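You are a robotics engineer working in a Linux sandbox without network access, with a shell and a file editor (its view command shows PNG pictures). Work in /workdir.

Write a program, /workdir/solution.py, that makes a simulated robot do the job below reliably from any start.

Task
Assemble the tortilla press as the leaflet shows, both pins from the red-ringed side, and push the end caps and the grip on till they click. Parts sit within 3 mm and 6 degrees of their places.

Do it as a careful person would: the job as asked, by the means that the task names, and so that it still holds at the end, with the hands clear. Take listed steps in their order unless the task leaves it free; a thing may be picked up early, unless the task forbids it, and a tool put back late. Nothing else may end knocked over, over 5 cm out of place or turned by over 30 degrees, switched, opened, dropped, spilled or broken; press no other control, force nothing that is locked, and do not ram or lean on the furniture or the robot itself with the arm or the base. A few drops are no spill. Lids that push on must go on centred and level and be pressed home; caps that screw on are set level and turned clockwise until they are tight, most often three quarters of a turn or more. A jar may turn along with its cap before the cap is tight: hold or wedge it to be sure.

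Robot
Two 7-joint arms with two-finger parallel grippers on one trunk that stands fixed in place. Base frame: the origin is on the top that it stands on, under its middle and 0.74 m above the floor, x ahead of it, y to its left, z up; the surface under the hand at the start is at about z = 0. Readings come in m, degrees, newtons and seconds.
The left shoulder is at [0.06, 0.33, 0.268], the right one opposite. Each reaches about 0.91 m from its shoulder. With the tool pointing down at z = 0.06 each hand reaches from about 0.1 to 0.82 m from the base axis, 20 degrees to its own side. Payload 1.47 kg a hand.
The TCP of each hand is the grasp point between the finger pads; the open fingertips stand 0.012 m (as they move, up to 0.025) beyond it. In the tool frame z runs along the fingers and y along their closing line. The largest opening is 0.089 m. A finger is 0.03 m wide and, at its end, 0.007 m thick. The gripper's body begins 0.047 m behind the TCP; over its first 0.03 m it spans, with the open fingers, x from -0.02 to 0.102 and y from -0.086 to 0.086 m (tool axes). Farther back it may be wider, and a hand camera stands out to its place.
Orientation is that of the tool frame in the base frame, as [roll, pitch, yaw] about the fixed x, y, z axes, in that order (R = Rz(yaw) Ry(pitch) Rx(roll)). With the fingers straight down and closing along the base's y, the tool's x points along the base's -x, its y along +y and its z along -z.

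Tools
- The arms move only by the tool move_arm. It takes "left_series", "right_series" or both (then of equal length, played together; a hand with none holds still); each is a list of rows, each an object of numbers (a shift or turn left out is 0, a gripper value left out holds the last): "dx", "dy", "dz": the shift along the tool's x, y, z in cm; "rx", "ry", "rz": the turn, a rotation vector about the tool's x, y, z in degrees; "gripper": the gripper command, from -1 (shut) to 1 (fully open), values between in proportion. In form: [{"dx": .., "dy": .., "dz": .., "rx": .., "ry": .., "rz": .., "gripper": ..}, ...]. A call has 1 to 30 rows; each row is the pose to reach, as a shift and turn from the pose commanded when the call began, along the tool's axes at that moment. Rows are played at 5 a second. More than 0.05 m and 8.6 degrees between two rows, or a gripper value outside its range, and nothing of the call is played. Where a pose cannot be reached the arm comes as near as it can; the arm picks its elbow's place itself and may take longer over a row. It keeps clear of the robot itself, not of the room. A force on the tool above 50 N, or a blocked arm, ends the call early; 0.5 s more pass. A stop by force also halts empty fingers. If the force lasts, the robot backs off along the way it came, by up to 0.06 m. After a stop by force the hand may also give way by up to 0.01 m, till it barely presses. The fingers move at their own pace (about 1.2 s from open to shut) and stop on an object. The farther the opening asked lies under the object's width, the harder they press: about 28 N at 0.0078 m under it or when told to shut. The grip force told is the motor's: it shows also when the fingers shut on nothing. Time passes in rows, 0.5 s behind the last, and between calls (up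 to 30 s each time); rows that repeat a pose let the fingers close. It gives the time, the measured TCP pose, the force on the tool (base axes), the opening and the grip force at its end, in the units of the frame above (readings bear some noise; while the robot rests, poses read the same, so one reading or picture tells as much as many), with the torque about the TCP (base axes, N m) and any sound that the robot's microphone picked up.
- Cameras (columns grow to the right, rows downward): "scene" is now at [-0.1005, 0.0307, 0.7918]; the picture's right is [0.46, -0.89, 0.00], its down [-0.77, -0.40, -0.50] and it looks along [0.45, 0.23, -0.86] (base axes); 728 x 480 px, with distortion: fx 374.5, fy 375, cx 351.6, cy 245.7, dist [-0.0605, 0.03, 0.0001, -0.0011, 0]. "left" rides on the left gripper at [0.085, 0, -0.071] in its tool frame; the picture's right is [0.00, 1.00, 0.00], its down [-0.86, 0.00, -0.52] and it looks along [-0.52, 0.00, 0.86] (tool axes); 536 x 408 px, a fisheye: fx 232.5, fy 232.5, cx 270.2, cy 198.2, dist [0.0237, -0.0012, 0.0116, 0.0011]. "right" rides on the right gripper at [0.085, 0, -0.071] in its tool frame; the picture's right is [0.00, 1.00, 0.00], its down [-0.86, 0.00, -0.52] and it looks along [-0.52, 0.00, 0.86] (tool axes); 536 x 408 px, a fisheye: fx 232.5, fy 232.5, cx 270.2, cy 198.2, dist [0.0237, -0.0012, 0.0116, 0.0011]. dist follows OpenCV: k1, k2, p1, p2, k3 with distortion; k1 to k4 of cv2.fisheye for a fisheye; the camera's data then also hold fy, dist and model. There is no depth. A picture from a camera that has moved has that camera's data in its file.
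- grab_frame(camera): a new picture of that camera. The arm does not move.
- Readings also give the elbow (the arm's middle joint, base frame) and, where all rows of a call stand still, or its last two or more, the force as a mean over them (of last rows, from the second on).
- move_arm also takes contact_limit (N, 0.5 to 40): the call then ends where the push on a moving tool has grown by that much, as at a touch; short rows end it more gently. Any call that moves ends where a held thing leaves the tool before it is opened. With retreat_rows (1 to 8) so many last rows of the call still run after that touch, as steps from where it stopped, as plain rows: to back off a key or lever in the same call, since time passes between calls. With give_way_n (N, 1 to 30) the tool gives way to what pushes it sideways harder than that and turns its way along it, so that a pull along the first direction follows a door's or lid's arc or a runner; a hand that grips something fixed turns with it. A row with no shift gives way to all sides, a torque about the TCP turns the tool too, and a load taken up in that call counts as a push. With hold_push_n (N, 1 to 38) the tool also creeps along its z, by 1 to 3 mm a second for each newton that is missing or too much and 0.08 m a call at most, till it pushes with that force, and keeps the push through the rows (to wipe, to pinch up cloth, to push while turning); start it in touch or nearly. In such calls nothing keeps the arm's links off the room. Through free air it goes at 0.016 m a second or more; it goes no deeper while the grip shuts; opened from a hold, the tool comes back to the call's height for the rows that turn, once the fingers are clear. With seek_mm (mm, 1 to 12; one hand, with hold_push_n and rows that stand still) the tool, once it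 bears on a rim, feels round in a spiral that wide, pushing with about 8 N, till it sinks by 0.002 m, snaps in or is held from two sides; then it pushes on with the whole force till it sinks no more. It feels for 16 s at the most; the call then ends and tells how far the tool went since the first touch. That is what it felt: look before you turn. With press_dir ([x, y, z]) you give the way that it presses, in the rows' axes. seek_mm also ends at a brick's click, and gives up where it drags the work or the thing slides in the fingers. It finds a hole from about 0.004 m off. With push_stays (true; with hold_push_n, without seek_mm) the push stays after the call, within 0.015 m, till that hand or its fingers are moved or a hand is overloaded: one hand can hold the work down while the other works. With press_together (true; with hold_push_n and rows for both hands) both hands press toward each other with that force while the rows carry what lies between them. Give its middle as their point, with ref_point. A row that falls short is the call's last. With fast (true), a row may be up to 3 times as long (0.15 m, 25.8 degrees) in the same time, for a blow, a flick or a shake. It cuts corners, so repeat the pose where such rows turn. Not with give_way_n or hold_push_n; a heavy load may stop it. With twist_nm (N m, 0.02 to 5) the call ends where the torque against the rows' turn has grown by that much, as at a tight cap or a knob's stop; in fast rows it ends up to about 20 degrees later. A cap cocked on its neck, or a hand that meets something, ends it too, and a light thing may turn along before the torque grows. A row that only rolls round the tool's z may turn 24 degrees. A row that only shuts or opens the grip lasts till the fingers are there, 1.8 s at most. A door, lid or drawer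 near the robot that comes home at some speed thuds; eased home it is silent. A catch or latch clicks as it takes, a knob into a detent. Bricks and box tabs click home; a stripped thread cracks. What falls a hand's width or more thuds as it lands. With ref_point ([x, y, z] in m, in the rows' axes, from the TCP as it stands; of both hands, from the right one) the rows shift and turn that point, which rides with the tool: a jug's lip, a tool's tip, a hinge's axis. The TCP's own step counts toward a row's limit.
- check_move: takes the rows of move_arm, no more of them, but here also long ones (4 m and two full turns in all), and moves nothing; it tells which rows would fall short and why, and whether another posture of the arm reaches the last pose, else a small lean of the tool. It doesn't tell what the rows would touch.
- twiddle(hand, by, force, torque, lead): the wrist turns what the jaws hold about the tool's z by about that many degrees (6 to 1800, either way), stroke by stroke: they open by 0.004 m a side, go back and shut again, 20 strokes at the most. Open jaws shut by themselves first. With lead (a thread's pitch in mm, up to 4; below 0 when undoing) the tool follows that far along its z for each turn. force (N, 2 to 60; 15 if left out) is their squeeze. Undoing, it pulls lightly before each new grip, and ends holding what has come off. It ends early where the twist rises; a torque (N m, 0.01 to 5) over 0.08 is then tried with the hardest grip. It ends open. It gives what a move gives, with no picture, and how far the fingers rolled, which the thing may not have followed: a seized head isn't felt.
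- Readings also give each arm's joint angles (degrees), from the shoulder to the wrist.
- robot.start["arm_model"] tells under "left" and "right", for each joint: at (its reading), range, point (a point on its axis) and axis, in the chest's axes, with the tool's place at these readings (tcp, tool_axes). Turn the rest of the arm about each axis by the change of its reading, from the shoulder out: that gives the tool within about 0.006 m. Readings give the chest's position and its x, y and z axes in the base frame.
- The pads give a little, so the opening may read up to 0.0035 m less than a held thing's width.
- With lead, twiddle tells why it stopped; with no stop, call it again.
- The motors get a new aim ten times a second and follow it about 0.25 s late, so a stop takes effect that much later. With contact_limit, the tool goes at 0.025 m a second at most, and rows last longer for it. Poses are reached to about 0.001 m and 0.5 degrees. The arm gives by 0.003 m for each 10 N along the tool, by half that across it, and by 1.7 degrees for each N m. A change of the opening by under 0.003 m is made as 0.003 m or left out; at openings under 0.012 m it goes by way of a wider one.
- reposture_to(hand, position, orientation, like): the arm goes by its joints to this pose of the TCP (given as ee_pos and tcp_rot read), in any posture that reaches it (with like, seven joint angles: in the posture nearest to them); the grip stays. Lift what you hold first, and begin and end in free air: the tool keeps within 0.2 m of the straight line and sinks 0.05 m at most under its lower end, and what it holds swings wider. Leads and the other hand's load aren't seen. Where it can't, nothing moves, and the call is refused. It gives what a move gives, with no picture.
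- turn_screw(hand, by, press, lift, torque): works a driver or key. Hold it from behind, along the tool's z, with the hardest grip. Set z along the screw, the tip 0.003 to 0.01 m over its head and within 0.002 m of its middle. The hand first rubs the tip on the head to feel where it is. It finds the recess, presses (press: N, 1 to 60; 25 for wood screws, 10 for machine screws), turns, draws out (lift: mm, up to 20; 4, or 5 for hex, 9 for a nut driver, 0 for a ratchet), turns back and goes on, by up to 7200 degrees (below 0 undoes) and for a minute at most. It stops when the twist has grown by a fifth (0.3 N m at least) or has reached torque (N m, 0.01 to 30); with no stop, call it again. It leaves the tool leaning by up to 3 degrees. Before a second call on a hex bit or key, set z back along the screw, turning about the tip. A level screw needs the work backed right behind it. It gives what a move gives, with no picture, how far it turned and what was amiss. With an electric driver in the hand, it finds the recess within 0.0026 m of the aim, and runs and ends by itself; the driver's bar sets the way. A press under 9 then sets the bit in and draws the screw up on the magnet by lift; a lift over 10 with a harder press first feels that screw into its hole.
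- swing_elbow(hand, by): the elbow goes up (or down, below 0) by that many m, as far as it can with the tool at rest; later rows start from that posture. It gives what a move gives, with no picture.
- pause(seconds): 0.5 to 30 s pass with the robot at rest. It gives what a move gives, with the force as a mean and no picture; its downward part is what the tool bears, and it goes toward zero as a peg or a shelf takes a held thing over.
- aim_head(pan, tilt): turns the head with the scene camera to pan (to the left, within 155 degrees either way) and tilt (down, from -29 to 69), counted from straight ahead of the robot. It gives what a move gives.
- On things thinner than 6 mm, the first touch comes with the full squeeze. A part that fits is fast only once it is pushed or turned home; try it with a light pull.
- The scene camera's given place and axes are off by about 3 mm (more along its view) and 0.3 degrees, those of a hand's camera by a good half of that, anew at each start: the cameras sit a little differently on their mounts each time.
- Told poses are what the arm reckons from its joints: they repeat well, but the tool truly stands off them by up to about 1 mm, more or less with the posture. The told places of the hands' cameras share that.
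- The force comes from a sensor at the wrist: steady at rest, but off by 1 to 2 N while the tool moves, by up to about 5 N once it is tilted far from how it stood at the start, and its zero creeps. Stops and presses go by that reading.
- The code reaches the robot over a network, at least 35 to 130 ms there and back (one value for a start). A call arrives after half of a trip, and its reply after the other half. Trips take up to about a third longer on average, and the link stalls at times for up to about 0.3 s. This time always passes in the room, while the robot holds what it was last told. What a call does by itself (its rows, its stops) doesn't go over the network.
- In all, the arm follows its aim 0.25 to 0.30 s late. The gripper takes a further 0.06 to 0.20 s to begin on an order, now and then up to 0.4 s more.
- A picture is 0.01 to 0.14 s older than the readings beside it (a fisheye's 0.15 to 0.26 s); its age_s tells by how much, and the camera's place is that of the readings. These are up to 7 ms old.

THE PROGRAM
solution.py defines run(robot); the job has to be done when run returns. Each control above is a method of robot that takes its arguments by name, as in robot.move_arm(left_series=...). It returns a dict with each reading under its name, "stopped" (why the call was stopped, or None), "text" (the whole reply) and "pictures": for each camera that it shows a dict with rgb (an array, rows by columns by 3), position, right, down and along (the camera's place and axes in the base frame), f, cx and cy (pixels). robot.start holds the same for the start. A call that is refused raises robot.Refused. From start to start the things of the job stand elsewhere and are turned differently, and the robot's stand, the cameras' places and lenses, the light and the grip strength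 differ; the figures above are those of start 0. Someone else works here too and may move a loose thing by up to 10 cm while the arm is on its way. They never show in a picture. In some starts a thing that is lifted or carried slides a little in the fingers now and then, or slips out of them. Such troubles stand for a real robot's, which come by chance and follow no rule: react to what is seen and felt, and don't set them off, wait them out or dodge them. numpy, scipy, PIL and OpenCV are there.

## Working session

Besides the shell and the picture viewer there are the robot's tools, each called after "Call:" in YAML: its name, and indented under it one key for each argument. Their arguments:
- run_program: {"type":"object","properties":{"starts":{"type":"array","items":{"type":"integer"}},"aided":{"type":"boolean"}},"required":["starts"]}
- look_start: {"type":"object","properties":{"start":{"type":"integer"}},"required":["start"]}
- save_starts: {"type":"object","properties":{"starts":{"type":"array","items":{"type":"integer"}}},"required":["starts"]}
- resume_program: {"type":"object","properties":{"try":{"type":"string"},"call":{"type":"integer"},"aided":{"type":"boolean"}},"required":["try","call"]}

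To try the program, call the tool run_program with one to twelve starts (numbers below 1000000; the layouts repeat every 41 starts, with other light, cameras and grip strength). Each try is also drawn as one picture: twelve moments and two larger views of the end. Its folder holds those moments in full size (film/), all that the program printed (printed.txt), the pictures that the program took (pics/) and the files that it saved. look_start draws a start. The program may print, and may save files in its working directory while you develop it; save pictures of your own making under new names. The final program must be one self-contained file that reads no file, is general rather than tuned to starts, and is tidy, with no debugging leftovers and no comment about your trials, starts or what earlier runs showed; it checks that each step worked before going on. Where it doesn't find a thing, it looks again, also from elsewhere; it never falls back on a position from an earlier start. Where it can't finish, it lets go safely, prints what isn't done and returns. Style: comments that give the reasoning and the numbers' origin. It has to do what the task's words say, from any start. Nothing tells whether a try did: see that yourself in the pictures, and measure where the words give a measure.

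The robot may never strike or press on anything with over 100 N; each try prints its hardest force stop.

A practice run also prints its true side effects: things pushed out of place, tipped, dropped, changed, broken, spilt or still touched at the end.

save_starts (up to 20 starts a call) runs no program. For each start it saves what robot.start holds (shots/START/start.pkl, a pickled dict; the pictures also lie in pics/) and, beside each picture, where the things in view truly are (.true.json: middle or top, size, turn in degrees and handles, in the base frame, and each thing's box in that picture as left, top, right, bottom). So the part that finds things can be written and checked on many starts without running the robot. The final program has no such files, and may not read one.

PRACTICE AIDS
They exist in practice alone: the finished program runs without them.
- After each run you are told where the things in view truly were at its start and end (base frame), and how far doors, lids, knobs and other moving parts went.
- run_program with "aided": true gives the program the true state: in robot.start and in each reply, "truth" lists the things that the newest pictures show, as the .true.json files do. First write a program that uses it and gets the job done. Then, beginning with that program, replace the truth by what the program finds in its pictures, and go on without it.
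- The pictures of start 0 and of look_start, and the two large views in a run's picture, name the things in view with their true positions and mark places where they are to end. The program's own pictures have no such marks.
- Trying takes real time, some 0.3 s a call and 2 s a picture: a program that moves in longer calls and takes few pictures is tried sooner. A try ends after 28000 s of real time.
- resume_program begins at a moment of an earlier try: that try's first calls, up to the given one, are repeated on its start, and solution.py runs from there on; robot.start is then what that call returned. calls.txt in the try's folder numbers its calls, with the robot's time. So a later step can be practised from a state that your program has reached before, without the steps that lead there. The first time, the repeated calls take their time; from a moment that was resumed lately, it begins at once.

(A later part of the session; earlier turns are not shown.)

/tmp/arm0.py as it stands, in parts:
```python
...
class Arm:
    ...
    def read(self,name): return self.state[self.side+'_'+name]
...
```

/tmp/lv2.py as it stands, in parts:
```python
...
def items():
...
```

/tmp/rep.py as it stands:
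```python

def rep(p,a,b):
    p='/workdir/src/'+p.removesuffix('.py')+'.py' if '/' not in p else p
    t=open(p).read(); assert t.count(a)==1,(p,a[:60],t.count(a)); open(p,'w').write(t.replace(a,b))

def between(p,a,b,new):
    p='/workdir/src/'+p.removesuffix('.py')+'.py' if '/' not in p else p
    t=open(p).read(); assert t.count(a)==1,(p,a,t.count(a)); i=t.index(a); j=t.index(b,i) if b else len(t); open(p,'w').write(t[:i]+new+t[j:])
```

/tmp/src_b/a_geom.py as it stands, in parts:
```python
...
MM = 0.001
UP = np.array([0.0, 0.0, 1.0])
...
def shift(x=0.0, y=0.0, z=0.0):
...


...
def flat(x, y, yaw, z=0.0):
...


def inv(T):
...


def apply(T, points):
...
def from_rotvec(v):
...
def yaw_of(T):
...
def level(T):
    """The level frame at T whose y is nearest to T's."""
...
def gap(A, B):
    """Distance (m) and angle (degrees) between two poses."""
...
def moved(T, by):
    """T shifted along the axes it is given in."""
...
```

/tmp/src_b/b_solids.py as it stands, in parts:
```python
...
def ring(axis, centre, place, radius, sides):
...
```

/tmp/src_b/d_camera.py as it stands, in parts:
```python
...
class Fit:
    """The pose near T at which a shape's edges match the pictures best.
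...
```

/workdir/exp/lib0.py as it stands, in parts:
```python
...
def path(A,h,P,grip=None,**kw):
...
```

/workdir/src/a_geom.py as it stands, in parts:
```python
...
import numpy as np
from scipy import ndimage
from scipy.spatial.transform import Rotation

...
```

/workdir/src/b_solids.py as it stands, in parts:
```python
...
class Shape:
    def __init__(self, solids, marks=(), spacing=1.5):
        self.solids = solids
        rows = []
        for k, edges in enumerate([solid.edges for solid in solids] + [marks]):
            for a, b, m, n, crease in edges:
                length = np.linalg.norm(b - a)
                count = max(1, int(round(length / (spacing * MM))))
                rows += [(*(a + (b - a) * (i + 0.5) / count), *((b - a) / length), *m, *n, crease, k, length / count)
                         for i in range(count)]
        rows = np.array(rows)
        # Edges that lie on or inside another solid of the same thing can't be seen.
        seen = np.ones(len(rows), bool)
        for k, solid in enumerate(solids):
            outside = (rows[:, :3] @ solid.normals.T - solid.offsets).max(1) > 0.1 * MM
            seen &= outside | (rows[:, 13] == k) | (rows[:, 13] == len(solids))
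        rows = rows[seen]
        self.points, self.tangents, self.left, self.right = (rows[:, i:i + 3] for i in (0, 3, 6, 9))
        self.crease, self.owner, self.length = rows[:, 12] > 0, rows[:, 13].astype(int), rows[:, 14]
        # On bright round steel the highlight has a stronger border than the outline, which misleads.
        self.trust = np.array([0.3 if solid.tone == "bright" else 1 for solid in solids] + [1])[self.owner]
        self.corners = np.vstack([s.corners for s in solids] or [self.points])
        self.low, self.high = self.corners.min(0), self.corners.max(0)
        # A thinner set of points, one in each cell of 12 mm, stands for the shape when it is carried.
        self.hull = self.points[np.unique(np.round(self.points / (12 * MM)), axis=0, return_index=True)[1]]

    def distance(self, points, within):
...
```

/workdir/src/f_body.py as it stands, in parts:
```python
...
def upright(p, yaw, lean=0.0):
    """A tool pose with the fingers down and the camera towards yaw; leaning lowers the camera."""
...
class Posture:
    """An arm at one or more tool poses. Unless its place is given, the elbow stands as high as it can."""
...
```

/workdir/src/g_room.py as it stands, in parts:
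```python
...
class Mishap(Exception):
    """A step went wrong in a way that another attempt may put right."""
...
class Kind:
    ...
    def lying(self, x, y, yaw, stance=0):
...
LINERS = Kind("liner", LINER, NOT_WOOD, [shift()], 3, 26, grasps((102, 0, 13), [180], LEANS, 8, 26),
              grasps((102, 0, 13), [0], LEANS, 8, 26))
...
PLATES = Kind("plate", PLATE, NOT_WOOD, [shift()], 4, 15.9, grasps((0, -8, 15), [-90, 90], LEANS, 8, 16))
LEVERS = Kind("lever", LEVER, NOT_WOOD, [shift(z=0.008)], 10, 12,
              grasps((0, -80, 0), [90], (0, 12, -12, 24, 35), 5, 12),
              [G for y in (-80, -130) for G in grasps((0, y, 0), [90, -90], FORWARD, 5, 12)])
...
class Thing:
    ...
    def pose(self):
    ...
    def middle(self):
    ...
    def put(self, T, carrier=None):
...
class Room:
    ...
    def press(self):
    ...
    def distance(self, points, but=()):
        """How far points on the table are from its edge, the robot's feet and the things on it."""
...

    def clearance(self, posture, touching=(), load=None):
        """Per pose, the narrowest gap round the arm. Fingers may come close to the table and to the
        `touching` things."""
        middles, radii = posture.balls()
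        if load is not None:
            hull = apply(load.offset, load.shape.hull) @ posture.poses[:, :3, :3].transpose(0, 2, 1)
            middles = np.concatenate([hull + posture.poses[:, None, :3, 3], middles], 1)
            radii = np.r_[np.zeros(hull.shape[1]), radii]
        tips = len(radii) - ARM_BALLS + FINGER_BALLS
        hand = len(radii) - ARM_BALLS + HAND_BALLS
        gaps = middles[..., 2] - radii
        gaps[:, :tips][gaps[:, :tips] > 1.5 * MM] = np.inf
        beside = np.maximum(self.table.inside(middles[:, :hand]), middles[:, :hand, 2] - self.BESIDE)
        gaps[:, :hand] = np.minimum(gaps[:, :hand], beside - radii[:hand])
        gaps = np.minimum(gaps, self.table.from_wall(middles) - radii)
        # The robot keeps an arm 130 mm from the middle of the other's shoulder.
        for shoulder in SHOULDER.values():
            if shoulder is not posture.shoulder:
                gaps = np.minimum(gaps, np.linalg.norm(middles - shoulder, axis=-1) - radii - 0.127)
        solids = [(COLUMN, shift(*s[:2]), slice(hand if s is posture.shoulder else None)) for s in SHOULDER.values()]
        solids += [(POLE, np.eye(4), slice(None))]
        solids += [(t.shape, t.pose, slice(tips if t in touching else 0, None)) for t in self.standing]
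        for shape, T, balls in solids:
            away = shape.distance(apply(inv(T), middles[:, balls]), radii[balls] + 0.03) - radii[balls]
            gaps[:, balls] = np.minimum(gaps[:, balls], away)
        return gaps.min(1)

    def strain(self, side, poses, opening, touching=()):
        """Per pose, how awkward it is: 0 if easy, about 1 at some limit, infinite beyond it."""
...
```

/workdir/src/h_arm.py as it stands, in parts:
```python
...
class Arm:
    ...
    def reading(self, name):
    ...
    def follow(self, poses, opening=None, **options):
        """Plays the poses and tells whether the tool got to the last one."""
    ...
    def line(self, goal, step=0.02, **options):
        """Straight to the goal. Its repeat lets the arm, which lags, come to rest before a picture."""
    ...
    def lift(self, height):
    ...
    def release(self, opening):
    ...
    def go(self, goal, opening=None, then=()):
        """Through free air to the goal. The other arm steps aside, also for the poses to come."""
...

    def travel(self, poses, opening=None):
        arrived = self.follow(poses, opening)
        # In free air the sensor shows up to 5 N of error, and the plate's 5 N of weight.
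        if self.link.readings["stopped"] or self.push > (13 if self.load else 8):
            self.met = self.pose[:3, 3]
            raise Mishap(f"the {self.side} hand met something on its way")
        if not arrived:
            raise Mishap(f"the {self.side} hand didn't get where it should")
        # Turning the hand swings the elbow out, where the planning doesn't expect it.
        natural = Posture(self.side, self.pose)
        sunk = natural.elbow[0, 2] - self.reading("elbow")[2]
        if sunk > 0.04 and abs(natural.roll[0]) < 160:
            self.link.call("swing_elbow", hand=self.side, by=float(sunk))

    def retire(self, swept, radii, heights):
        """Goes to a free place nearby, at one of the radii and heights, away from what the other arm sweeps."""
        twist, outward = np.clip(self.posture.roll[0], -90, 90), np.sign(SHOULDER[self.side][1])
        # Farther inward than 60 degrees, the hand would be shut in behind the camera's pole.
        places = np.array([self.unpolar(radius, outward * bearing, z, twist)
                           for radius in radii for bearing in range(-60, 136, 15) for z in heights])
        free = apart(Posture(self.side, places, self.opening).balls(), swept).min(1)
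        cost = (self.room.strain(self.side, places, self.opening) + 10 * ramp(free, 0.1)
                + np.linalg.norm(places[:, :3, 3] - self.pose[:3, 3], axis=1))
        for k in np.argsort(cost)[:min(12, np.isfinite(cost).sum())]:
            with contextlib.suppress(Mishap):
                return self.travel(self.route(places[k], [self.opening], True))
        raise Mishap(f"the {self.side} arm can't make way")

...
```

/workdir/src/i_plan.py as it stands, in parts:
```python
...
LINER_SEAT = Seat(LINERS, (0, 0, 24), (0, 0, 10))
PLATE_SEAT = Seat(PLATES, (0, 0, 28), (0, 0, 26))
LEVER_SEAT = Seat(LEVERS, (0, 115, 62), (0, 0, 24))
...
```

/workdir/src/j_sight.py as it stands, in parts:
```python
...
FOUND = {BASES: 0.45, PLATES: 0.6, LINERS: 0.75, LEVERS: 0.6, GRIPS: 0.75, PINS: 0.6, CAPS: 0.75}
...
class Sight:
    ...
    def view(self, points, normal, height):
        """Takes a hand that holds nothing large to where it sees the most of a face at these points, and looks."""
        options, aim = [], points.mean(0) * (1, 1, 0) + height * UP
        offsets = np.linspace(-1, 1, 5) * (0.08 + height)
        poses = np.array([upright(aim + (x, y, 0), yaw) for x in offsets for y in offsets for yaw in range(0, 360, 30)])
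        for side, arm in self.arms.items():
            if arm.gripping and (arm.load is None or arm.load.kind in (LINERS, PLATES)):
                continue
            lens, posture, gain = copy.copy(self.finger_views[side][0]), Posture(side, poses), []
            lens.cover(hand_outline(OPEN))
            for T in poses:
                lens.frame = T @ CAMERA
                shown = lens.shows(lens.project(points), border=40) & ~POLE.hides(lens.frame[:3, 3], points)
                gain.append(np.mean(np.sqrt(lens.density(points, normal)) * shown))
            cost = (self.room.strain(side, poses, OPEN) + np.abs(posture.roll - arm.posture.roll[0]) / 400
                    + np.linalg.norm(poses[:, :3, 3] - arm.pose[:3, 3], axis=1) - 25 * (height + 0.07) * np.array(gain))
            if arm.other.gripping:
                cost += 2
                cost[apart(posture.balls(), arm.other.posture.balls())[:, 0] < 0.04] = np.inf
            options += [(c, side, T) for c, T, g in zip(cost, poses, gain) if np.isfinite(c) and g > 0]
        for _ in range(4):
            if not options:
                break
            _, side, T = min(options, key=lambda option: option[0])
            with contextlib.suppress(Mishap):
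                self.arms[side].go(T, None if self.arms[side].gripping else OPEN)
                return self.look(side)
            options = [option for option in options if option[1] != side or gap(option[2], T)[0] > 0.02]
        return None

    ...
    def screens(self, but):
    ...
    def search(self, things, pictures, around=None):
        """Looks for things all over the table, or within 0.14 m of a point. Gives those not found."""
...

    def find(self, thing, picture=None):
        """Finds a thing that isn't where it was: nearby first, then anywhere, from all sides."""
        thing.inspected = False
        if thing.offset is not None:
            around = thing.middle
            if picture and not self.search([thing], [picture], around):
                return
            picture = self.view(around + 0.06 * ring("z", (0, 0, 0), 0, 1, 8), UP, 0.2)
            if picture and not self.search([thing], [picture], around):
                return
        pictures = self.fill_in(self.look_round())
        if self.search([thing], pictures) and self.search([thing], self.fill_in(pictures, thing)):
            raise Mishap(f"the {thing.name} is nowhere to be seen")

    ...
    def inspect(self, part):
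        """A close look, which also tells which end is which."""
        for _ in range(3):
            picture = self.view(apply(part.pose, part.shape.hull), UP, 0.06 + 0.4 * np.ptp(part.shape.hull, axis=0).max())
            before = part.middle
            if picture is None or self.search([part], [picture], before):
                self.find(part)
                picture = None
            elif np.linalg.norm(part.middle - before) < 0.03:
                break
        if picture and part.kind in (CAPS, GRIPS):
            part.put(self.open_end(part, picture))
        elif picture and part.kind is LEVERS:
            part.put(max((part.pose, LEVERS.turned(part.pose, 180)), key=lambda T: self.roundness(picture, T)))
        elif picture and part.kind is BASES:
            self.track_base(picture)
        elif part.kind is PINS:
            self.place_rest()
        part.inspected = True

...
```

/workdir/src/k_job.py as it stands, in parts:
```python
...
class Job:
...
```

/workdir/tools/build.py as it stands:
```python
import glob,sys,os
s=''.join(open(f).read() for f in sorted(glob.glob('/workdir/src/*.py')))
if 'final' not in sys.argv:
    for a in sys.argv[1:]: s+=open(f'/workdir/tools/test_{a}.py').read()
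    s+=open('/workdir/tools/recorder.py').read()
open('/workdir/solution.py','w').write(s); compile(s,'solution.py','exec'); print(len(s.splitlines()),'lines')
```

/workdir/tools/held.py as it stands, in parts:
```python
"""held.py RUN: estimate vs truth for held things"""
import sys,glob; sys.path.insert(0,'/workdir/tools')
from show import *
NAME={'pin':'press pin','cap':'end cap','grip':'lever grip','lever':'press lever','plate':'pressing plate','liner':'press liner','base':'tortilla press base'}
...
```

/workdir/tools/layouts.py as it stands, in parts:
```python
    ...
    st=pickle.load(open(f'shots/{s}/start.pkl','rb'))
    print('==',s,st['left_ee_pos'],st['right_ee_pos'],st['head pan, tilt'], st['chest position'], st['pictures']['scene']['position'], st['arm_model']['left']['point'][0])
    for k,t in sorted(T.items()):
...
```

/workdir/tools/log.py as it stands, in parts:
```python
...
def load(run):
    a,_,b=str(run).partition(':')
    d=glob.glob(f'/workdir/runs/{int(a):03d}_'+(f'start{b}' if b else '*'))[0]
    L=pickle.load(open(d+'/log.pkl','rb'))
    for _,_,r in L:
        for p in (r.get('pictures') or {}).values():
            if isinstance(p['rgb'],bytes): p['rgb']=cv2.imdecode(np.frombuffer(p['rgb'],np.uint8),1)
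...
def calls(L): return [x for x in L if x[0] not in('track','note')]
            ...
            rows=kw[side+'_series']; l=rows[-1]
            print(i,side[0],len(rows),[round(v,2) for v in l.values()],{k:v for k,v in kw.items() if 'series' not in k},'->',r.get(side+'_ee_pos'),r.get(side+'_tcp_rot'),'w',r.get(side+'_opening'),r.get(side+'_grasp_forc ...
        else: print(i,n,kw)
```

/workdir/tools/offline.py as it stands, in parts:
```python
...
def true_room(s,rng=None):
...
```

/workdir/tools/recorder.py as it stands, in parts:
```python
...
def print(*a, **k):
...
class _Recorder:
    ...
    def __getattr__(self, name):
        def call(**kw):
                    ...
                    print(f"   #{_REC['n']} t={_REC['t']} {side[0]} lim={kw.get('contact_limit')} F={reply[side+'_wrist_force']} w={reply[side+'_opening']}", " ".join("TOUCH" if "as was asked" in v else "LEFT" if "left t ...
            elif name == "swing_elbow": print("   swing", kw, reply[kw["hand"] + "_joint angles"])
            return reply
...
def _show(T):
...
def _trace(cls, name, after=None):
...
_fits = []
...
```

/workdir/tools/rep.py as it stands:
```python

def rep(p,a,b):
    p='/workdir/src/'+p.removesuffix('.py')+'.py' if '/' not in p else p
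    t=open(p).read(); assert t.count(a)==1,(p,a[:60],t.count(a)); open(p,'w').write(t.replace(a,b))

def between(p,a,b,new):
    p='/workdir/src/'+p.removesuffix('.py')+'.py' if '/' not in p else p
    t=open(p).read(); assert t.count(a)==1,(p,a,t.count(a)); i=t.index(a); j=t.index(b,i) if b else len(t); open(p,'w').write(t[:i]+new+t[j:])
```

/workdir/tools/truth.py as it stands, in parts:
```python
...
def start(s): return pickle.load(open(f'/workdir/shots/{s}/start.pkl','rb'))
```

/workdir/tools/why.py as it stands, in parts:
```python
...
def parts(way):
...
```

```bash
cd /workdir && cat > /tmp/e3.py <<'EOF'
exec(open('/workdir/tools/rep.py').read())
between('h_arm','    def travel(self','    def retire(','''    def travel(self, poses, opening=None):
        """Turning swings the elbow out, where the planning doesn't expect it. So a way is gone in legs
        of eight rows at most, and the elbow is raised again after each."""
        for leg in np.array_split(poses, np.ceil(len(poses) / 8)):
            arrived = self.follow(leg, opening)
            # In free air the sensor shows up to 5 N of error, and the plate's 5 N of weight.
            touched = self.link.readings["stopped"] or self.push > (13 if self.load else 8)
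            natural = Posture(self.side, self.pose)
            astray = natural.elbow[0] - self.reading("elbow")
            if np.linalg.norm(astray) > 0.08 and abs(natural.roll[0]) < 160:
                self.link.call("swing_elbow", hand=self.side, by=float(abs(astray[2]) + 0.01))
            if touched:
                self.met = self.pose[:3, 3]
                raise Mishap(f"the {self.side} hand met something on its way")
        if not arrived:
            raise Mishap(f"the {self.side} hand didn't get where it should")

''')
rep('j_sight','''        poses = np.array([upright(aim + (x, y, 0), yaw) for x in offsets for y in offsets for yaw in range(0, 360, 30)])
''','''        # The hands stay ahead of the robot's feet; between these and the camera's pole it is too tight.
        aim[0] = max(aim[0], 0.1)
        poses = np.array([upright(aim + (x, y, 0), yaw) for x in offsets for y in offsets for yaw in range(0, 360, 30)
                          if aim[0] + x >= 0.1])
''')
EOF
python3 /tmp/e3.py; python3 tools/log.py 25:57 12 14 j | cut -c1-200; python3 - <<'EOF'
import sys; sys.path.insert(0,'/workdir/tools')
from held import *
out=[]
for d in sorted(glob.glob('/workdir/runs/02[45]_*')):
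    C=calls(pickle.load(open(d+'/log.pkl','rb')))
    for n,(name,kw,r) in enumerate(C):
        if name=='swing_elbow':
            s=kw['hand']; p=C[n-1][2]
            if s+'_ee_pos' not in p: continue
            T=pose(r[s+'_ee_pos'],Rotation.from_euler('xyz',r[s+'_tcp_rot'],True).as_matrix()); P=Posture(s,T)
            out.append((kw['by'],np.linalg.norm(P.elbow[0]-p[s+'_elbow']),np.linalg.norm(P.elbow[0]-r[s+'_elbow']),1000*np.linalg.norm(np.subtract(r[s+'_ee_pos'],p[s+'_ee_pos'])),r['time_s']-p['time_s'],p[s+'_joint angles'][2],r[s+'_joint angles'][2]))
for o in out[::3]: print(np.round(o,3))
EOF
```

```text
12 l 22 [28.87, 38.48, 15.42, -0.21, 0.05, -120.13, 1.0] {} -> [0.0639, 0.5567, 0.201] [-179.9, 0.0, -60.3] w 0.0887 0.0 F [0.1, -0.1, -0.1] 18.5   [-30.5, -74.6, -43.2, 157.8, -41.3, 90.9, -105.7]
13 swing_elbow {'hand': 'left', 'by': 0.10829735859948308}
14 grab_frame {'camera': 'left'}
[ 0.09   0.264  0.072  0.648  1.5   41.1   14.1  ]
[1.60e-01 3.08e-01 5.30e-02 3.16e-01 1.90e+00 7.80e+01 4.79e+01]
[9.30e-02 2.34e-01 5.30e-02 5.10e-01 1.50e+00 5.68e+01 1.59e+01]
[4.60e-02 1.63e-01 5.70e-02 7.07e-01 1.30e+00 5.11e+01 2.09e+01]
[7.50e-02 2.13e-01 5.40e-02 6.48e-01 1.50e+00 7.11e+01 3.55e+01]
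[ 0.195  0.382  0.063  0.927  1.8   50.3   14.4  ]
[6.70e-02 2.03e-01 5.30e-02 8.60e-01 1.50e+00 5.78e+01 2.32e+01]
[  0.051   0.183   0.062   0.361   1.4   -43.2   -17.6  ]
[ 0.135  0.319  0.055  1.145  1.7   47.3   12.1  ]
[ 0.14   0.324  0.058  0.283  1.7   46.4   12.1  ]
[ 0.047  0.187  0.059  0.927  1.3   32.8   11.7  ]
[ 5.00e-02  1.76e-01  4.70e-02  4.12e-01  1.50e+00 -6.26e+01 -2.96e+01]
[ 2.000e-01  3.500e-02  3.600e-02  3.740e-01  9.000e-01 -1.462e+02
 -1.462e+02]
[ 0.083  0.248  0.049  0.424  1.5   41.6   10.5  ]
[6.20e-02 1.94e-01 5.80e-02 6.78e-01 1.40e+00 5.83e+01 2.42e+01]
[ 0.043  0.165  0.051  0.447  1.3   40.2   14.5  ]
[  0.108   0.286   0.048   0.548   1.5   -43.2    -9.8  ]
[ 4.40e-02  1.73e-01  5.80e-02  6.56e-01  1.40e+00 -4.99e+01 -2.42e+01]
[4.500e-02 1.660e-01 5.100e-02 3.160e-01 1.500e+00 1.176e+02 1.489e+02]
[6.30e-02 1.83e-01 5.20e-02 3.32e-01 1.50e+00 7.39e+01 3.83e+01]
[ 0.046  0.183  0.066  0.583  1.3   36.6   15.3  ]
[2.23e-01 4.03e-01 5.00e-02 2.24e-01 1.90e+00 5.23e+01 1.28e+01]
[ 5.100e-02  1.760e-01  5.800e-02  7.350e-01  1.300e+00 -1.292e+02
 -1.597e+02]
[2.440e-01 3.580e-01 5.200e-02 7.350e-01 1.900e+00 6.640e+01 1.058e+02]
[4.10e-02 1.60e-01 1.56e-01 2.24e-01 1.80e+00 4.34e+01 4.26e+01]
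```

```bash
cd /workdir && sed -i 's/np.linalg.norm(astray) > 0.08 and/np.linalg.norm(astray) > 0.1 and/' src/h_arm.py && sed -n '/^class Edges/,$p' src/d_camera.py; cat tools/test_roll.py; sed -n '/^def level/,/^def /p' src/*.py | head -12
```

```text
class Edges:
    """The edges of a shape at pose T @ offset that show in a picture, with the picture's edges near each."""

    def __init__(self, picture, shape, T, reach, screens=(), offset=np.eye(4)):
        self.picture = picture
        eye, T = picture.frame[:3, 3], T @ offset
        index, outline = shape.edges_from(apply(inv(T), eye))
        points = apply(T, shape.points[index])
        pixels = picture.project(points)
        along = picture.project(points + 1e-4 * shape.tangents[index] @ T[:3, :3].T) - pixels
        keep = picture.shows(pixels)
        for other, place in screens:
            keep &= ~other.hides(apply(inv(place), eye), apply(inv(place), points), skin=-0.6 * MM)
        self.index, self.pixels, along = index[keep], pixels[keep], along[keep]
        self.points = apply(offset, shape.points[self.index])
        # A sample counts by the picture length it stands for, up to 3 pixels.
        span = np.linalg.norm(along, axis=1) / 1e-4 * shape.length[self.index]
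        self.weight = np.minimum(span / 3, 1) * np.where(outline[keep], 1.0, 0.6) * shape.trust[self.index]
        along = unit(along)
        self.normals = np.stack([-along[:, 1], along[:, 0]], 1)
        self.offsets = self.strength = np.zeros((len(self.index), 1))
        if len(self.index):
            self.search(along, reach)

    def search(self, along, reach):
        steps = np.arange(-2 * reach - 2, 2 * reach + 3) * 0.5
        grid = (self.pixels[:, None, None] + steps[None, :, None, None] * self.normals[:, None, None]
                + np.array([-1.0, 0.0, 1.0])[None, None, :, None] * along[:, None, None])
        profile = self.picture.sample(self.picture.tones, grid).mean(2)
        slope = np.linalg.norm(profile[:, 2:] - profile[:, :-2], axis=2)
        slope /= 20 + 0.8 * profile[:, 1:-1, 0].mean(1, keepdims=True)
        a, b, c = slope[:, :-2], slope[:, 1:-1], slope[:, 2:]
        peaks = np.where((b > a) & (b >= c), b, 0)
        places = steps[2:-2] + 0.25 * (c - a) / np.maximum(2 * b - a - c, 1e-9) * (peaks > 0)
        best = np.argsort(-peaks, axis=1)[:, :4]
        self.offsets = np.take_along_axis(places, best, 1)
        # Grain and the seams of the wood stay under 2 % a pixel; 12 % is a clear edge.
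        self.strength = np.clip((np.take_along_axis(peaks, best, 1) - 0.02) / 0.10, 0, 1.5)

    def miss(self, T):
        return np.sum((self.picture.project(apply(T, self.points)) - self.pixels) * self.normals, 1)

    def pull(self, T, blur):
        """Per sample: how far (pixels) the nearby edges pull, how surely, and how well one matches."""
        away = self.offsets - self.miss(T)[:, None]
        match = self.strength * np.exp(-0.5 * (away / blur) ** 2)
        total = match.sum(1)
        return np.sum(match * away, 1) / np.maximum(total, 1e-9), self.weight * total / (total + 0.15), total


class Fit:
    """The pose near T at which a shape's edges match the pictures best.

    spread tells how far the pose may be off along and about the axes of the pivot (mm, degrees; 0 holds it),
    reach how far to look for edges (pixels). Screens (shape, pose) hide edges; riders (shape, offset) move
    along and count too. score is the share of the expected edges that were found, count their amount."""

    def __init__(self, shape, T, pictures, spread, reach=8, screens=(), pivot=None, riders=()):
        pivot = level(T) if pivot is None else pivot
        spread = np.array(spread, float) * ([MM] * 3 + [np.pi / 180] * 3)
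        basis, held, bodies = np.diag(spread)[:, spread > 0], inv(pivot) @ T, [(shape, np.eye(4)), *riders]

        def place(x):
            return pivot @ pose(basis[:3] @ x, from_rotvec(basis[3:] @ x)) @ held

        def edges_near(T, reach):
            return [Edges(picture, own, T, reach, [*screens, *((s, T @ o) for s, o in bodies if o is not offset)], offset)
                    for picture in pictures for own, offset in bodies]

        x = np.zeros(basis.shape[1])
        for blur in [b for b in (8, 5, 3, 2) if b <= reach / 2] + [1.2, 0.7]:
            seen = edges_near(T, int(max(3, 2.2 * blur)))
            for _ in range(4):
                normal, push, nudged = np.eye(len(x)), -x, [place(x + d) for d in 1e-3 * np.eye(len(x))]
                for edges in seen:
                    away, weight, _ = edges.pull(T, blur)
                    here = edges.miss(T)
                    slope = np.stack([edges.miss(other) - here for other in nudged], 1) / 1e-3
                    # Neighbouring samples err alike, so each counts as if it were 2 pixels off.
                    weighted = slope.T * weight / max(blur, 2.0) ** 2
                    normal, push = normal + weighted @ slope, push + weighted @ away
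                x = x + np.linalg.solve(normal, push)
                T = place(x)
        self.pose, seen = T, edges_near(T, 3)
        self.count = sum(e.weight.sum() for e in seen)
        self.score = sum(e.weight @ np.minimum(e.pull(T, 0.9)[2], 1) for e in seen) / max(self.count, 1e-9)


def _TEST():
    def assemble(self):
        lever = self.room.parts[2]
        self.attempt(self.sight.survey)
        def first():
            LEVERS.width = 0.012
            self.recover(True)
            self.sight.inspect(lever)
            _, side, G = self.planner.holds(lever)[0]
            if not self.pick(self.arms[side], lever, G, LEVER_SEAT): raise Mishap("moved")
            lever.put(lever.pose @ shift(z=2.3 * MM), self.arms[side])
            LEVERS.width = 0.015
            self.roll_over(self.arms[side])
        self.attempt(first)
        LEVERS.width = 0.012
        print("ON ITS SIDE NOW")
        self.attempt(self.fetch, lever, LEVER_SEAT)
        self.attempt(self.recover, True)
    Job.assemble = assemble

def level(T):
    """The level frame at T whose y is nearest to T's."""
    return flat(*T[:2, 3], heading(T[:3, 1]) - 90, T[2, 3])


def gap(A, B):
```

```bash
cd /workdir && cat > /tmp/e4.py <<'EOF'
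exec(open('/workdir/tools/rep.py').read())
rep('a_geom','from scipy import ndimage\n','from scipy import ndimage, optimize\n')
rep('g_room','''    def clearance(self, posture''','''    def settled(self, part, T):
        """How a large part that is let down flat at T comes to rest: with its middle as low as the table
        and the press allow. The lever is too narrow to tell how it rolls."""
        pivot, heights = T @ pose(part.kind.middle), np.arange(75) * MM
        points = apply(T, part.shape.hull)
        probes = points[:, None] * (1, 1, 0) + heights[:, None] * UP
        filled = np.any([t.shape.distance(apply(inv(t.pose), probes), MM) <= 0 for t in self.press if t is not part], 0)
        # Each point rises by the middle's rise and by the two slopes times its arms.
        arms = np.c_[np.ones(len(points)), apply(inv(pivot), points)[:, :2]]
        roll = 0 if part.kind is LEVERS else 0.5
        rise, along_x, along_y = optimize.linprog((1, 0, 0), -arms, points[:, 2] - (filled * heights).max(1),
                                                  bounds=((0, None), (-roll, roll), (-0.5, 0.5))).x
        return pivot @ pose(rise * UP, from_rotvec((along_y, -along_x, 0))) @ pose(-part.kind.middle)

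    def clearance(self, posture''')
rep('j_sight','''    def find(self, thing, picture=None):
        """Finds a thing that isn't where it was: nearby first, then anywhere, from all sides."""
        thing.inspected = False
        if thing.offset is not None:
            around = thing.middle
            if picture and not self.search([thing], [picture], around):
                return
            picture = self.view(around + 0.06 * ring("z", (0, 0, 0), 0, 1, 8), UP, 0.2)
            if picture and not self.search([thing], [picture], around):
                return
''','''    def search_near(self, thing, picture):
        """Whether the picture shows the thing near its last place. A large part may have fallen onto the press.
        As a hand goes on for a moment after a slip, that is tried within 6 cm and 15 degrees."""
        room, kind, around, yaw = self.room, thing.kind, thing.middle, yaw_of(thing.pose)
        found = not self.search([thing], [picture], around)
        if kind not in (LINERS, PLATES, LEVERS) or np.linalg.norm((around - room.base.middle)[:2]) > 0.3:
            return found

        def fitted(x, y, yaw, spread, reach):
            T = room.settled(thing, kind.lying(x, y, yaw))
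            return Fit(kind.shape, T, [picture], spread, reach, self.screens([thing]), level(T @ pose(kind.middle)))

        if not found or gap(thing.pose, room.settled(thing, thing.pose))[0] > 0.002:
            offsets = np.arange(-0.06, 0.07, 0.02)
            fits = sorted((fitted(around[0] + x, around[1] + y, yaw + turned, (10, 10, 0, 0, 0, 8), 16)
                           for x in offsets for y in offsets for turned in (0, 15, -15)), key=lambda fit: -fit.score)
            best = max((fitted(*apply(fit.pose, kind.middle)[:2], yaw_of(fit.pose), (5, 5, 2, 2, 2, 4), 8)
                        for fit in fits[:12]), key=lambda fit: fit.score)
            if best.score > FOUND[kind]:
                thing.put(best.pose, room.base if apply(best.pose, kind.middle)[2] > 0.013 else None)
                return True
        return found

    def find(self, thing, picture=None):
        """Finds a thing that isn't where it was: nearby first, then anywhere, from all sides."""
        thing.inspected = False
        if thing.offset is not None:
            if picture and not self.search([thing], [picture], thing.middle):
                return
            picture = self.view(thing.middle + 0.06 * ring("z", (0, 0, 0), 0, 1, 8), UP, 0.2)
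            if picture and self.search_near(thing, picture):
                return
''')
rep('j_sight','if picture is None or self.search([part], [picture], before):','if picture is None or not self.search_near(part, picture):')
rep('j_sight','elif picture and part.kind is LEVERS:','elif picture and part.kind is LEVERS and part.carrier is None:')
EOF
python3 /tmp/e4.py; cat > tools/test_drop.py <<'EOF'


def _TEST():
    present, dropped = Job.present, []
    def test_present(self, arm, seat):
        part = arm.load
        chance = np.random.default_rng(int(abs(self.link.robot.start["left_ee_pos"][0]) * 1e4) + len(dropped))
        if part.kind in (LINERS, PLATES, LEVERS) and part not in dropped:
            dropped.append(part)
            base = self.room.base.pose
            for _ in range(40):
                reach = {LINERS: 0.12, PLATES: 0.12, LEVERS: 0.09}[part.kind]
                off = flat(*chance.uniform(-reach, reach, 2) * (1, 0.5), chance.uniform(-25, 25))
                T = base @ off @ seat.pose
                T = part.kind.lying(*apply(T, part.kind.middle)[:2], yaw_of(T))
                for z in np.arange(0.03, 0.1, 0.005):
                    place = shift(z=z) @ T
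                    pts = apply(place, part.shape.hull)
                    if min(t.shape.distance(apply(inv(t.pose), pts), 0.05).min() for t in self.room.press) > 0.012: break
                if np.isfinite(self.room.strain(arm.side, place @ inv(part.offset), 0.04)) and self.room.distance(pts * (1, 1, 0), self.room.press + [part]).min() > 0.01: break
            arm.go(pose(0.04 * UP) @ place @ inv(part.offset))
            arm.line(place @ inv(part.offset))
            print("TEST DROP", part.name, _show(inv(base) @ place), "settled", _show(self.room.settled(part, T)))
            arm.release(part.kind.opening + 0.01)
            arm.lift(0.02)
            part.put(part.kind.lying(*(part.middle[:2] + chance.uniform(-0.035, 0.035, 2)), yaw_of(part.pose) + chance.uniform(-8, 8)))
            part.inspected = False
            raise Mishap(f"the {part.name} slipped (test)")
        return present(self, arm, seat)
    Job.present = test_present
    Job.put_cap = Job.click_cap = lambda *a: None
    Job.push_grip = Job.true_up = lambda *a: None
    _trace(Sight, "search_near", lambda self, r, thing, *a: print("   near", thing.name, r, thing.carrier and "on press", _show(thing.pose), "%.2f" % _fits[-1].score))
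EOF
python3 tools/build.py drop; python3 - <<'EOF'
import sys,time; sys.path.insert(0,'/workdir/tools')
from offline import *
room=true_room(1,np.random.default_rng(0)); li,pa,le=room.parts[:3]; B=room.base.pose
from scipy.spatial.transform import Rotation
def show(T): return np.round(T[:3,3]*1000,1),np.round(Rotation.from_matrix(T[:3,:3]).as_euler('xyz',True),1)
for part,seat in ((li,LINER_SEAT),(pa,PLATE_SEAT),(le,LEVER_SEAT)):
    for dx in (0,0.03,0.06,0.1,0.15,0.25):
        T=B@shift(dx)@seat.pose; t=time.time(); S=room.settled(part,part.kind.lying(*apply(T,part.kind.middle)[:2],yaw_of(T)))
        print(part.name,dx,*show(inv(B)@S),'%.3f'%(time.time()-t))
    part.put(B@seat.pose,room.base)
EOF
```

```text
2300 lines
liner 0 [ 0.  0. 25.] [0. 0. 0.] 0.017
liner 0.03 [30.4  0.  26.3] [-0.2 13.5 -0. ] 0.009
liner 0.06 [60.3 -0.  20.6] [ 0.8 10.5  0.1] 0.008
liner 0.1 [100.2   0.   18. ] [-0.   9.2  0. ] 0.006
liner 0.15 [150.1   0.   15.1] [-0.1  7.7 -0. ] 0.005
liner 0.25 [250.   0.   0.] [0. 0. 0.] 0.003
plate 0 [-0. -0. 26.] [ 0.3 -0.6 -0. ] 0.029
plate 0.03 [29.7 -0.1 30.2] [-5.3 20.  -0.9] 0.018
plate 0.06 [60. -0. 21.] [-0.   8.4 -0. ] 0.016
plate 0.1 [100.3  -0.1  21.2] [ 6.6 13.   0.8] 0.009
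plate 0.15 [150.   -0.   14.2] [0.8 9.8 0.1] 0.006
plate 0.25 [250.   0.   0.] [0. 0. 0.] 0.004
lever 0 [ -0.  115.   60.5] [0. 0. 0.] 0.009
lever 0.03 [ 30.  115.   39.5] [0. 0. 0.] 0.010
lever 0.06 [ 60.  115.   39.5] [0. 0. 0.] 0.010
lever 0.1 [100.  115.   51.5] [0. 0. 0.] 0.004
lever 0.15 [150.  115.    8.9] [0.5 0.  0. ] 0.003
lever 0.25 [250.  115.    8.9] [0.5 0.  0. ] 0.003
```

```bash
cd /workdir && cat > /tmp/e5.py <<'EOF'
exec(open('/workdir/tools/rep.py').read())
rep('b_solids','''        # A thinner set of points, one in each cell of 12 mm, stands for the shape when it is carried.
        self.hull = self.points[np.unique(np.round(self.points / (12 * MM)), axis=0, return_index=True)[1]]
''','''        # A thinner set of points, the lowest in each cell of 12 mm, stands for the shape when it is moved.
        rising = self.points[np.argsort(self.points[:, 2])]
        self.hull = rising[np.unique(np.round(rising / (12 * MM)), axis=0, return_index=True)[1]]
''')
EOF
python3 /tmp/e5.py; python3 tools/build.py drop
```

```text
2301 lines
```

Call:
run_program:
  starts: [1,8,15,22,29,62]
  aided: true

```text
start 1: the program ran to its end; ended at 791 s after 347 calls; force stops 0; side effects: none; picture: runs/026_start1/film.png
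truly, at the start (base frame, m): tortilla press base middle [0.396, -0.132, 0.036], turned -43.0 degrees; press liner middle [0.529, -0.263, 0.011], turned -135.0 degrees; pressing plate middle [0.168, -0.044, 0.013], turned -42.0 degrees; press lever middle [0.146, 0.127, 0.008], turned -50.0 degrees; press pin middle [0.631, -0.353, 0.02], turned 30.0 degrees; press pin middle [0.683, -0.323, 0.02], turned -150.0 degrees; lever grip middle [0.053, 0.19, 0.011], turned -27.0 degrees; end cap middle [0.414, -0.424, 0.01], turned -79.0 degrees; end cap middle [0.614, -0.477, 0.01], turned -32.0 degrees; leaflet middle [0.573, 0.087, 0.133], turned -42.0 degrees; pin rest middle [0.654, -0.332, 0.011], turned -60.0 degrees
truly, at the end (base frame, m): tortilla press base middle [0.326, -0.179, 0.036], turned -41.0 degrees; press liner middle [0.337, -0.19, 0.035], turned -42.0 degrees; pressing plate middle [0.313, -0.195, 0.041], turned -42.0 degrees; press lever middle [0.331, -0.206, 0.048], turned -40.0 degrees; press pin middle [0.25, -0.266, 0.039], turned 43.0 degrees; press pin middle [0.683, -0.323, 0.02], turned -150.0 degrees; lever grip middle [0.053, 0.19, 0.011], turned -27.0 degrees; end cap middle [0.414, -0.424, 0.01], turned -79.0 degrees; end cap middle [0.614, -0.477, 0.01], turned -32.0 degrees; leaflet middle [0.573, 0.087, 0.133], turned -42.0 degrees; pin rest middle [0.654, -0.332, 0.011], turned -60.0 degrees
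Not done: lay in the lever, pin the lever, cap the
liner slipped (test) x1; base wasn't where it had been x1; plate slipped (test) x1; lever slipped (test) x1; fingers met something on their way down to lever x7
END calls=347 t=790.5 cpu=323

start 8: the program ran to its end; ended at 682 s after 315 calls; force stops 0; side effects: none; picture: runs/026_start8/film.png
truly, at the start (base frame, m): tortilla press base middle [0.404, -0.164, 0.036], turned -94.0 degrees; press liner middle [0.325, -0.366, 0.011], turned 177.0 degrees; pressing plate middle [0.431, 0.057, 0.013], turned -79.0 degrees; press lever middle [0.306, 0.213, 0.008], turned -97.0 degrees; press pin middle [0.465, -0.552, 0.02], turned 8.0 degrees; press pin middle [0.523, -0.544, 0.02], turned -172.0 degrees; lever grip middle [0.398, 0.275, 0.011], turned -67.0 degrees; end cap middle [0.185, -0.436, 0.01], turned -72.0 degrees; end cap middle [0.38, -0.568, 0.01], turned -110.0 degrees; pin rest middle [0.493, -0.541, 0.011], turned -82.0 degrees; leaflet middle [0.67, -0.129, 0.133], turned -88.0 degrees
truly, at the end (base frame, m): tortilla press base middle [0.404, -0.164, 0.036], turned -94.0 degrees; press liner middle [0.404, -0.18, 0.035], turned -95.0 degrees; pressing plate middle [0.385, -0.163, 0.041], turned -94.0 degrees; press lever middle [0.385, -0.232, 0.042], turned -87.0 degrees; press pin middle [0.29, -0.156, 0.039], turned -7.0 degrees; lever grip middle [0.398, 0.275, 0.011], turned -67.0 degrees; end cap middle [0.185, -0.436, 0.01], turned -72.0 degrees; end cap middle [0.38, -0.568, 0.01], turned -110.0 degrees; leaflet middle [0.67, -0.129, 0.133], turned -88.0 degrees; pin rest middle [0.493, -0.541, 0.011], turned -82.0 degrees
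truly, parts that move: stove front left knob turns from 180 (shut) to 0 (open) degrees: 180 at the start, 180 to 180 on the way, 180 at the end
Not done: lay in the lever, pin the lever, cap the
liner slipped (test) x1; plate slipped (test) x1; lever slipped (test) x1; fingers met something on their way down to lever x7
END calls=315 t=682.1 cpu=265

start 15: the program ran to its end; ended at 977 s after 491 calls; force stops 0; side effects: none; picture: runs/026_start15/film.png
truly, at the start (base frame, m): tortilla press base middle [0.391, -0.154, 0.036], turned -82.0 degrees; press liner middle [0.389, -0.36, 0.011], turned -180.0 degrees; pressing plate middle [0.439, 0.071, 0.013], turned 0.0 degrees; press lever middle [0.407, 0.217, 0.008], turned -94.0 degrees; press pin middle [0.5, -0.523, 0.02], turned -5.0 degrees; press pin middle [0.559, -0.528, 0.02], turned 175.0 degrees; lever grip middle [0.357, 0.298, 0.011], turned -65.0 degrees; end cap middle [0.259, -0.376, 0.01], turned -96.0 degrees; end cap middle [0.217, -0.52, 0.01], turned -95.0 degrees; leaflet middle [0.661, -0.228, 0.133], turned -86.0 degrees; pin rest middle [0.53, -0.519, 0.011], turned -95.0 degrees
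truly, at the end (base frame, m): tortilla press base middle [0.391, -0.154, 0.036], turned -82.0 degrees; press liner middle [0.395, -0.17, 0.035], turned -82.0 degrees; pressing plate middle [0.372, -0.157, 0.041], turned -83.0 degrees; press lever middle [0.392, -0.153, 0.062], turned -82.0 degrees; press pin middle [0.505, -0.138, 0.061], turned 8.0 degrees; press pin middle [0.278, -0.171, 0.039], turned -172.0 degrees; lever grip middle [0.357, 0.298, 0.011], turned -65.0 degrees; end cap middle [0.259, -0.376, 0.01], turned -96.0 degrees; end cap middle [0.217, -0.52, 0.01], turned -95.0 degrees; leaflet middle [0.661, -0.228, 0.133], turned -86.0 degrees; pin rest middle [0.529, -0.518, 0.011], turned -95.0 degrees
truly, parts that move: stove front left knob turns from 180 (shut) to 0 (open) degrees: 180 at the start, 180 to 180 on the way, 180 at the end
liner slipped (test) x1; liner is nowhere to be seen x5; plate slipped (test) x1; lever slipped (test) x1; lever doesn't sit in fingers as it should x1
END calls=491 t=976.3 cpu=279

start 22: the program ran to its end; ended at 1447 s after 713 calls; force stops 0; side effects: none; picture: runs/026_start22/film.png
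truly, at the start (base frame, m): tortilla press base middle [0.44, -0.161, 0.036], turned -90.0 degrees; press liner middle [0.426, -0.364, 0.011], turned -177.0 degrees; pressing plate middle [0.431, 0.05, 0.013], turned -99.0 degrees; press lever middle [0.317, 0.195, 0.008], turned -90.0 degrees; press pin middle [0.408, -0.541, 0.02], turned 22.0 degrees; press pin middle [0.463, -0.519, 0.02], turned -158.0 degrees; lever grip middle [0.318, 0.274, 0.011], turned -77.0 degrees; end cap middle [0.295, -0.383, 0.01], turned -113.0 degrees; end cap middle [0.278, -0.453, 0.01], turned -114.0 degrees; pin rest middle [0.433, -0.524, 0.011], turned -68.0 degrees; leaflet middle [0.684, -0.15, 0.133], turned -90.0 degrees
truly, at the end (base frame, m): tortilla press base middle [0.391, -0.179, 0.036], turned -76.0 degrees; press liner middle [0.395, -0.193, 0.035], turned -75.0 degrees; pressing plate middle [0.371, -0.182, 0.041], turned -75.0 degrees; press lever middle [0.41, -0.24, 0.046], turned -70.0 degrees; press pin middle [0.495, -0.326, 0.034], turned 51.0 degrees; press pin middle [0.28, -0.208, 0.038], turned -166.0 degrees; lever grip middle [0.318, 0.274, 0.011], turned -77.0 degrees; end cap middle [0.295, -0.383, 0.01], turned -113.0 degrees; end cap middle [0.278, -0.453, 0.01], turned -114.0 degrees; pin rest middle [0.433, -0.524, 0.011], turned -68.0 degrees; leaflet middle [0.684, -0.15, 0.133], turned -90.0 degrees
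truly, parts that move: stove front left knob turns from 180 (shut) to 0 (open) degrees: 180 at the start, 180 to 180 on the way, 180 at the end
Not done: pin the lever, cap the lever's pin, clic
liner slipped (test) x1; base wasn't where it had been x1; plate slipped (test) x1; lever slipped (test) x1; fingers met something on their way down to lever x1; no hand can take lever to its place x2; lever is nowhere to be seen x3; pin isn't quite in its place x1; pin met something before its plac
END calls=713 t=1446.6 cpu=383

start 29: the program ran to its end; ended at 1087 s after 527 calls; force stops 0; side effects: none; picture: runs/026_start29/film.png
truly, at the start (base frame, m): tortilla press base middle [0.392, -0.156, 0.036], turned -92.0 degrees; press liner middle [0.328, -0.353, 0.011], turned -176.0 degrees; pressing plate middle [0.434, 0.059, 0.013], turned -80.0 degrees; press lever middle [0.435, 0.196, 0.008], turned -83.0 degrees; press pin middle [0.529, -0.523, 0.02], turned 13.0 degrees; press pin middle [0.587, -0.51, 0.02], turned -167.0 degrees; lever grip middle [0.289, 0.265, 0.011], turned -99.0 degrees; end cap middle [0.267, -0.491, 0.01], turned -64.0 degrees; end cap middle [0.319, -0.528, 0.01], turned -72.0 degrees; leaflet middle [0.671, -0.223, 0.133], turned -89.0 degrees; pin rest middle [0.556, -0.51, 0.011], turned -77.0 degrees
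truly, at the end (base frame, m): tortilla press base middle [0.392, -0.156, 0.036], turned -92.0 degrees; press liner middle [0.392, -0.172, 0.035], turned -92.0 degrees; pressing plate middle [0.373, -0.156, 0.041], turned -92.0 degrees; press lever middle [0.365, -0.2, 0.04], turned 16.0 degrees; press pin middle [0.278, -0.153, 0.039], turned -2.0 degrees; lever grip middle [0.289, 0.265, 0.011], turned -99.0 degrees; end cap middle [0.267, -0.491, 0.01], turned -64.0 degrees; end cap middle [0.319, -0.528, 0.01], turned -72.0 degrees
truly, parts that move: stove front left knob turns from 180 (shut) to 0 (open) degrees: 180 at the start, 180 to 180 on the way, 180 at the end
Not done: lay in the lever, pin the lever, cap the
liner slipped (test) x1; plate slipped (test) x1; lever slipped (test) x1; lever is nowhere to be seen x6; no hand can take lever to its place x1
END calls=527 t=1087.2 cpu=366

start 62: the program ran to its end; ended at 429 s after 230 calls; force stops 0; side effects: none; picture: runs/026_start62/film.png
truly, at the start (base frame, m): tortilla press base middle [0.373, -0.151, 0.036], turned -43.0 degrees; press liner middle [0.529, -0.263, 0.011], turned -135.0 degrees; pressing plate middle [0.249, 0.041, 0.013], turned 47.0 degrees; press lever middle [0.169, 0.19, 0.008], turned -50.0 degrees; press pin middle [0.682, -0.343, 0.02], turned 42.0 degrees; press pin middle [0.725, -0.303, 0.02], turned -137.0 degrees; lever grip middle [0.032, 0.156, 0.011], turned -15.0 degrees; end cap middle [0.384, -0.387, 0.01], turned -76.0 degrees; end cap middle [0.528, -0.485, 0.01], turned -32.0 degrees; leaflet middle [0.64, -0.007, 0.133], turned -49.0 degrees; pin rest middle [0.699, -0.318, 0.011], turned -47.0 degrees
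truly, at the end (base frame, m): tortilla press base middle [0.372, -0.15, 0.036], turned -44.0 degrees; press liner middle [0.383, -0.161, 0.035], turned -44.0 degrees; pressing plate middle [0.357, -0.164, 0.041], turned -44.0 degrees; press lever middle [0.372, -0.149, 0.062], turned -44.0 degrees; press pin middle [0.292, -0.233, 0.038], turned 46.0 degrees; press pin middle [0.453, -0.068, 0.062], turned -134.0 degrees; lever grip middle [0.032, 0.156, 0.011], turned -15.0 degrees; end cap middle [0.384, -0.387, 0.01], turned -76.0 degrees; end cap middle [0.528, -0.485, 0.01], turned -32.0 degrees; leaflet middle [0.64, -0.007, 0.133], turned -49.0 degrees; pin rest middle [0.699, -0.318, 0.011], turned -48.0 degrees
truly, parts that move: stove front left knob turns from 180 (shut) to 0 (open) degrees: 180 at the start, 180 to 180 on the way, 180 at the end
liner slipped (test) x1; plate slipped (test) x1; lever slipped (test) x1
END calls=230 t=428.7 cpu=106
```

```bash
cd /workdir && cat > tools/near.py <<'EOF'
import sys,re; sys.path.insert(0,'/workdir/tools')
from held import *
def things(r):
    t=r.get('truth'); return (t.get('things') if isinstance(t,dict) else t) or []
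for d in sorted(glob.glob(f'/workdir/runs/{int(sys.argv[1]):03d}_*')):
    C=calls(pickle.load(open(d+'/log.pkl','rb'))); lines=open(d+'/trace.txt').read().splitlines(); n=0; shown=0
    for l in lines:
        m=re.search(r'#(\d+)',l)
        if m: n=int(m.group(1))
        if l.startswith('TEST DROP'): name=l.split()[2]; shown=3; print(d[-8:],name)
        if shown and l.startswith('   near '+name):
            shown-=1
            t=[t for t in things(C[n][2]) if t['name']==NAME[name]]
            v=[float(x) for x in re.findall(r'-?\d+\.\d+',l)]; T=pose(np.array(v[:3])/1000,Rotation.from_euler('xyz',v[3:6],True).as_matrix())
            kind={'liner':LINERS,'plate':PLATES,'lever':LEVERS}[name]; c=apply(T,(kind.shape.low+kind.shape.high)/2)
            print('   ',n,l.split('(')[0].split()[2:],'est',np.round(c*1000),v[3:6],'true',t and (t[0]['centre'],t[0]['tilt'],[x for k,x in t[0].items() if 'turn' in k or 'yaw' in k],t[0]['foot_top_z']))
            if 'True' in l: shown=0
EOF
export OMP_NUM_THREADS=1 OPENBLAS_NUM_THREADS=1; python3 tools/near.py 26
```

```text
6_start1 liner
    42 ['True', 'on', 'press'] est [ 469. -197.   26.] [-9.3, 8.4, -53.8] true ([0.469, -0.197, 0.026], 13, [-54.0], [-0.012, 0.064])
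6_start1 plate
    111 ['True', 'on', 'press'] est [ 347. -156.   63.] [14.9, -2.1, -32.9] true ([0.346, -0.156, 0.064], 15, [-32.0], [0.022, 0.106])
6_start1 lever
    203 ['True', 'on', 'press'] est [ 332. -204.   45.] [-5.2, -6.3, -39.6] true ([0.33, -0.206, 0.048], 86, [-40.0], [0.032, 0.064])
_start15 liner
    41 ['False', 'None'] est [ 334. -100.   10.] [0.0, 0.0, -104.3] true ([0.326, -0.129, 0.051], 11, [-104.0], [0.021, 0.081])
    43 ['False', 'None'] est [ 334. -100.   10.] [0.0, 0.0, -104.3] true ([0.326, -0.129, 0.051], 11, [-104.0], [0.021, 0.081])
    101 ['False', 'None'] est [ 334. -100.   10.] [0.0, 0.0, -104.3] true ([0.326, -0.129, 0.051], 11, [-104.0], [0.021, 0.081])
_start15 plate
    350 ['True', 'on', 'press'] est [350. -83.  40.] [-0.0, -1.0, -78.7] true ([0.351, -0.084, 0.041], 0, [-79.0], [0.028, 0.054])
_start15 lever
    426 ['True', 'on', 'press'] est [ 354. -115.   43.] [-2.3, -0.6, -73.5] true ([0.344, -0.118, 0.045], 87, [-73.0], [0.031, 0.058])
_start22 liner
    37 ['True', 'on', 'press'] est [ 399. -171.   39.] [-0.8, 1.0, -88.4] true ([0.399, -0.17, 0.038], 0, [-88.0], [0.027, 0.049])
_start22 plate
    106 ['True', 'on', 'press'] est [ 342. -107.   33.] [4.9, -15.9, -84.8] true ([0.341, -0.107, 0.035], 17, [-85.0], [-0.009, 0.078])
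_start22 lever
    184 ['True', 'on', 'press'] est [ 367. -236.   46.] [-5.2, -3.2, -92.9] true ([0.364, -0.235, 0.047], 86, [129.0], [0.031, 0.063])
_start29 liner
    38 ['True', 'on', 'press'] est [ 397. -289.   29.] [1.6, 11.2, -81.0] true ([0.397, -0.29, 0.029], 11, [-81.0], [-0.002, 0.061])
_start29 plate
    74 ['True', 'on', 'press'] est [ 332. -169.   54.] [-7.0, 3.2, -68.3] true ([0.332, -0.169, 0.055], 8, [-68.0], [0.024, 0.085])
_start29 lever
    153 ['True', 'None'] est [ 329. -201.    8.] [0.0, 0.0, 97.3] true ([0.365, -0.2, 0.04], 93, [16.0], [0.028, 0.053])
_start62 liner
    46 ['True', 'on', 'press'] est [ 478. -236.   29.] [2.2, 10.7, -30.3] true ([0.479, -0.235, 0.029], 11, [-30.0], [-0.003, 0.061])
_start62 plate
    82 ['True', 'on', 'press'] est [ 342. -205.   54.] [-7.1, 3.2, -20.1] true ([0.341, -0.203, 0.055], 8, [-20.0], [0.024, 0.085])
_start62 lever
    185 ['True', 'on', 'press'] est [ 375. -174.   59.] [0.6, 2.3, -33.0] true ([0.368, -0.183, 0.058], 93, [-32.0], [0.042, 0.074])
6_start8 liner
    36 ['True', 'on', 'press'] est [ 405. -176.   38.] [-0.4, 0.4, -108.3] true ([0.404, -0.176, 0.038], 0, [-108.0], [0.027, 0.049])
6_start8 plate
    70 ['True', 'on', 'press'] est [ 369. -179.   52.] [-3.5, -7.4, -103.2] true ([0.369, -0.179, 0.054], 8, [-103.0], [0.024, 0.084])
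6_start8 lever
    166 ['True', 'on', 'press'] est [ 383. -232.   44.] [-4.9, -2.7, -113.9] true ([0.385, -0.232, 0.042], 84, [-87.0], [0.022, 0.063])
```

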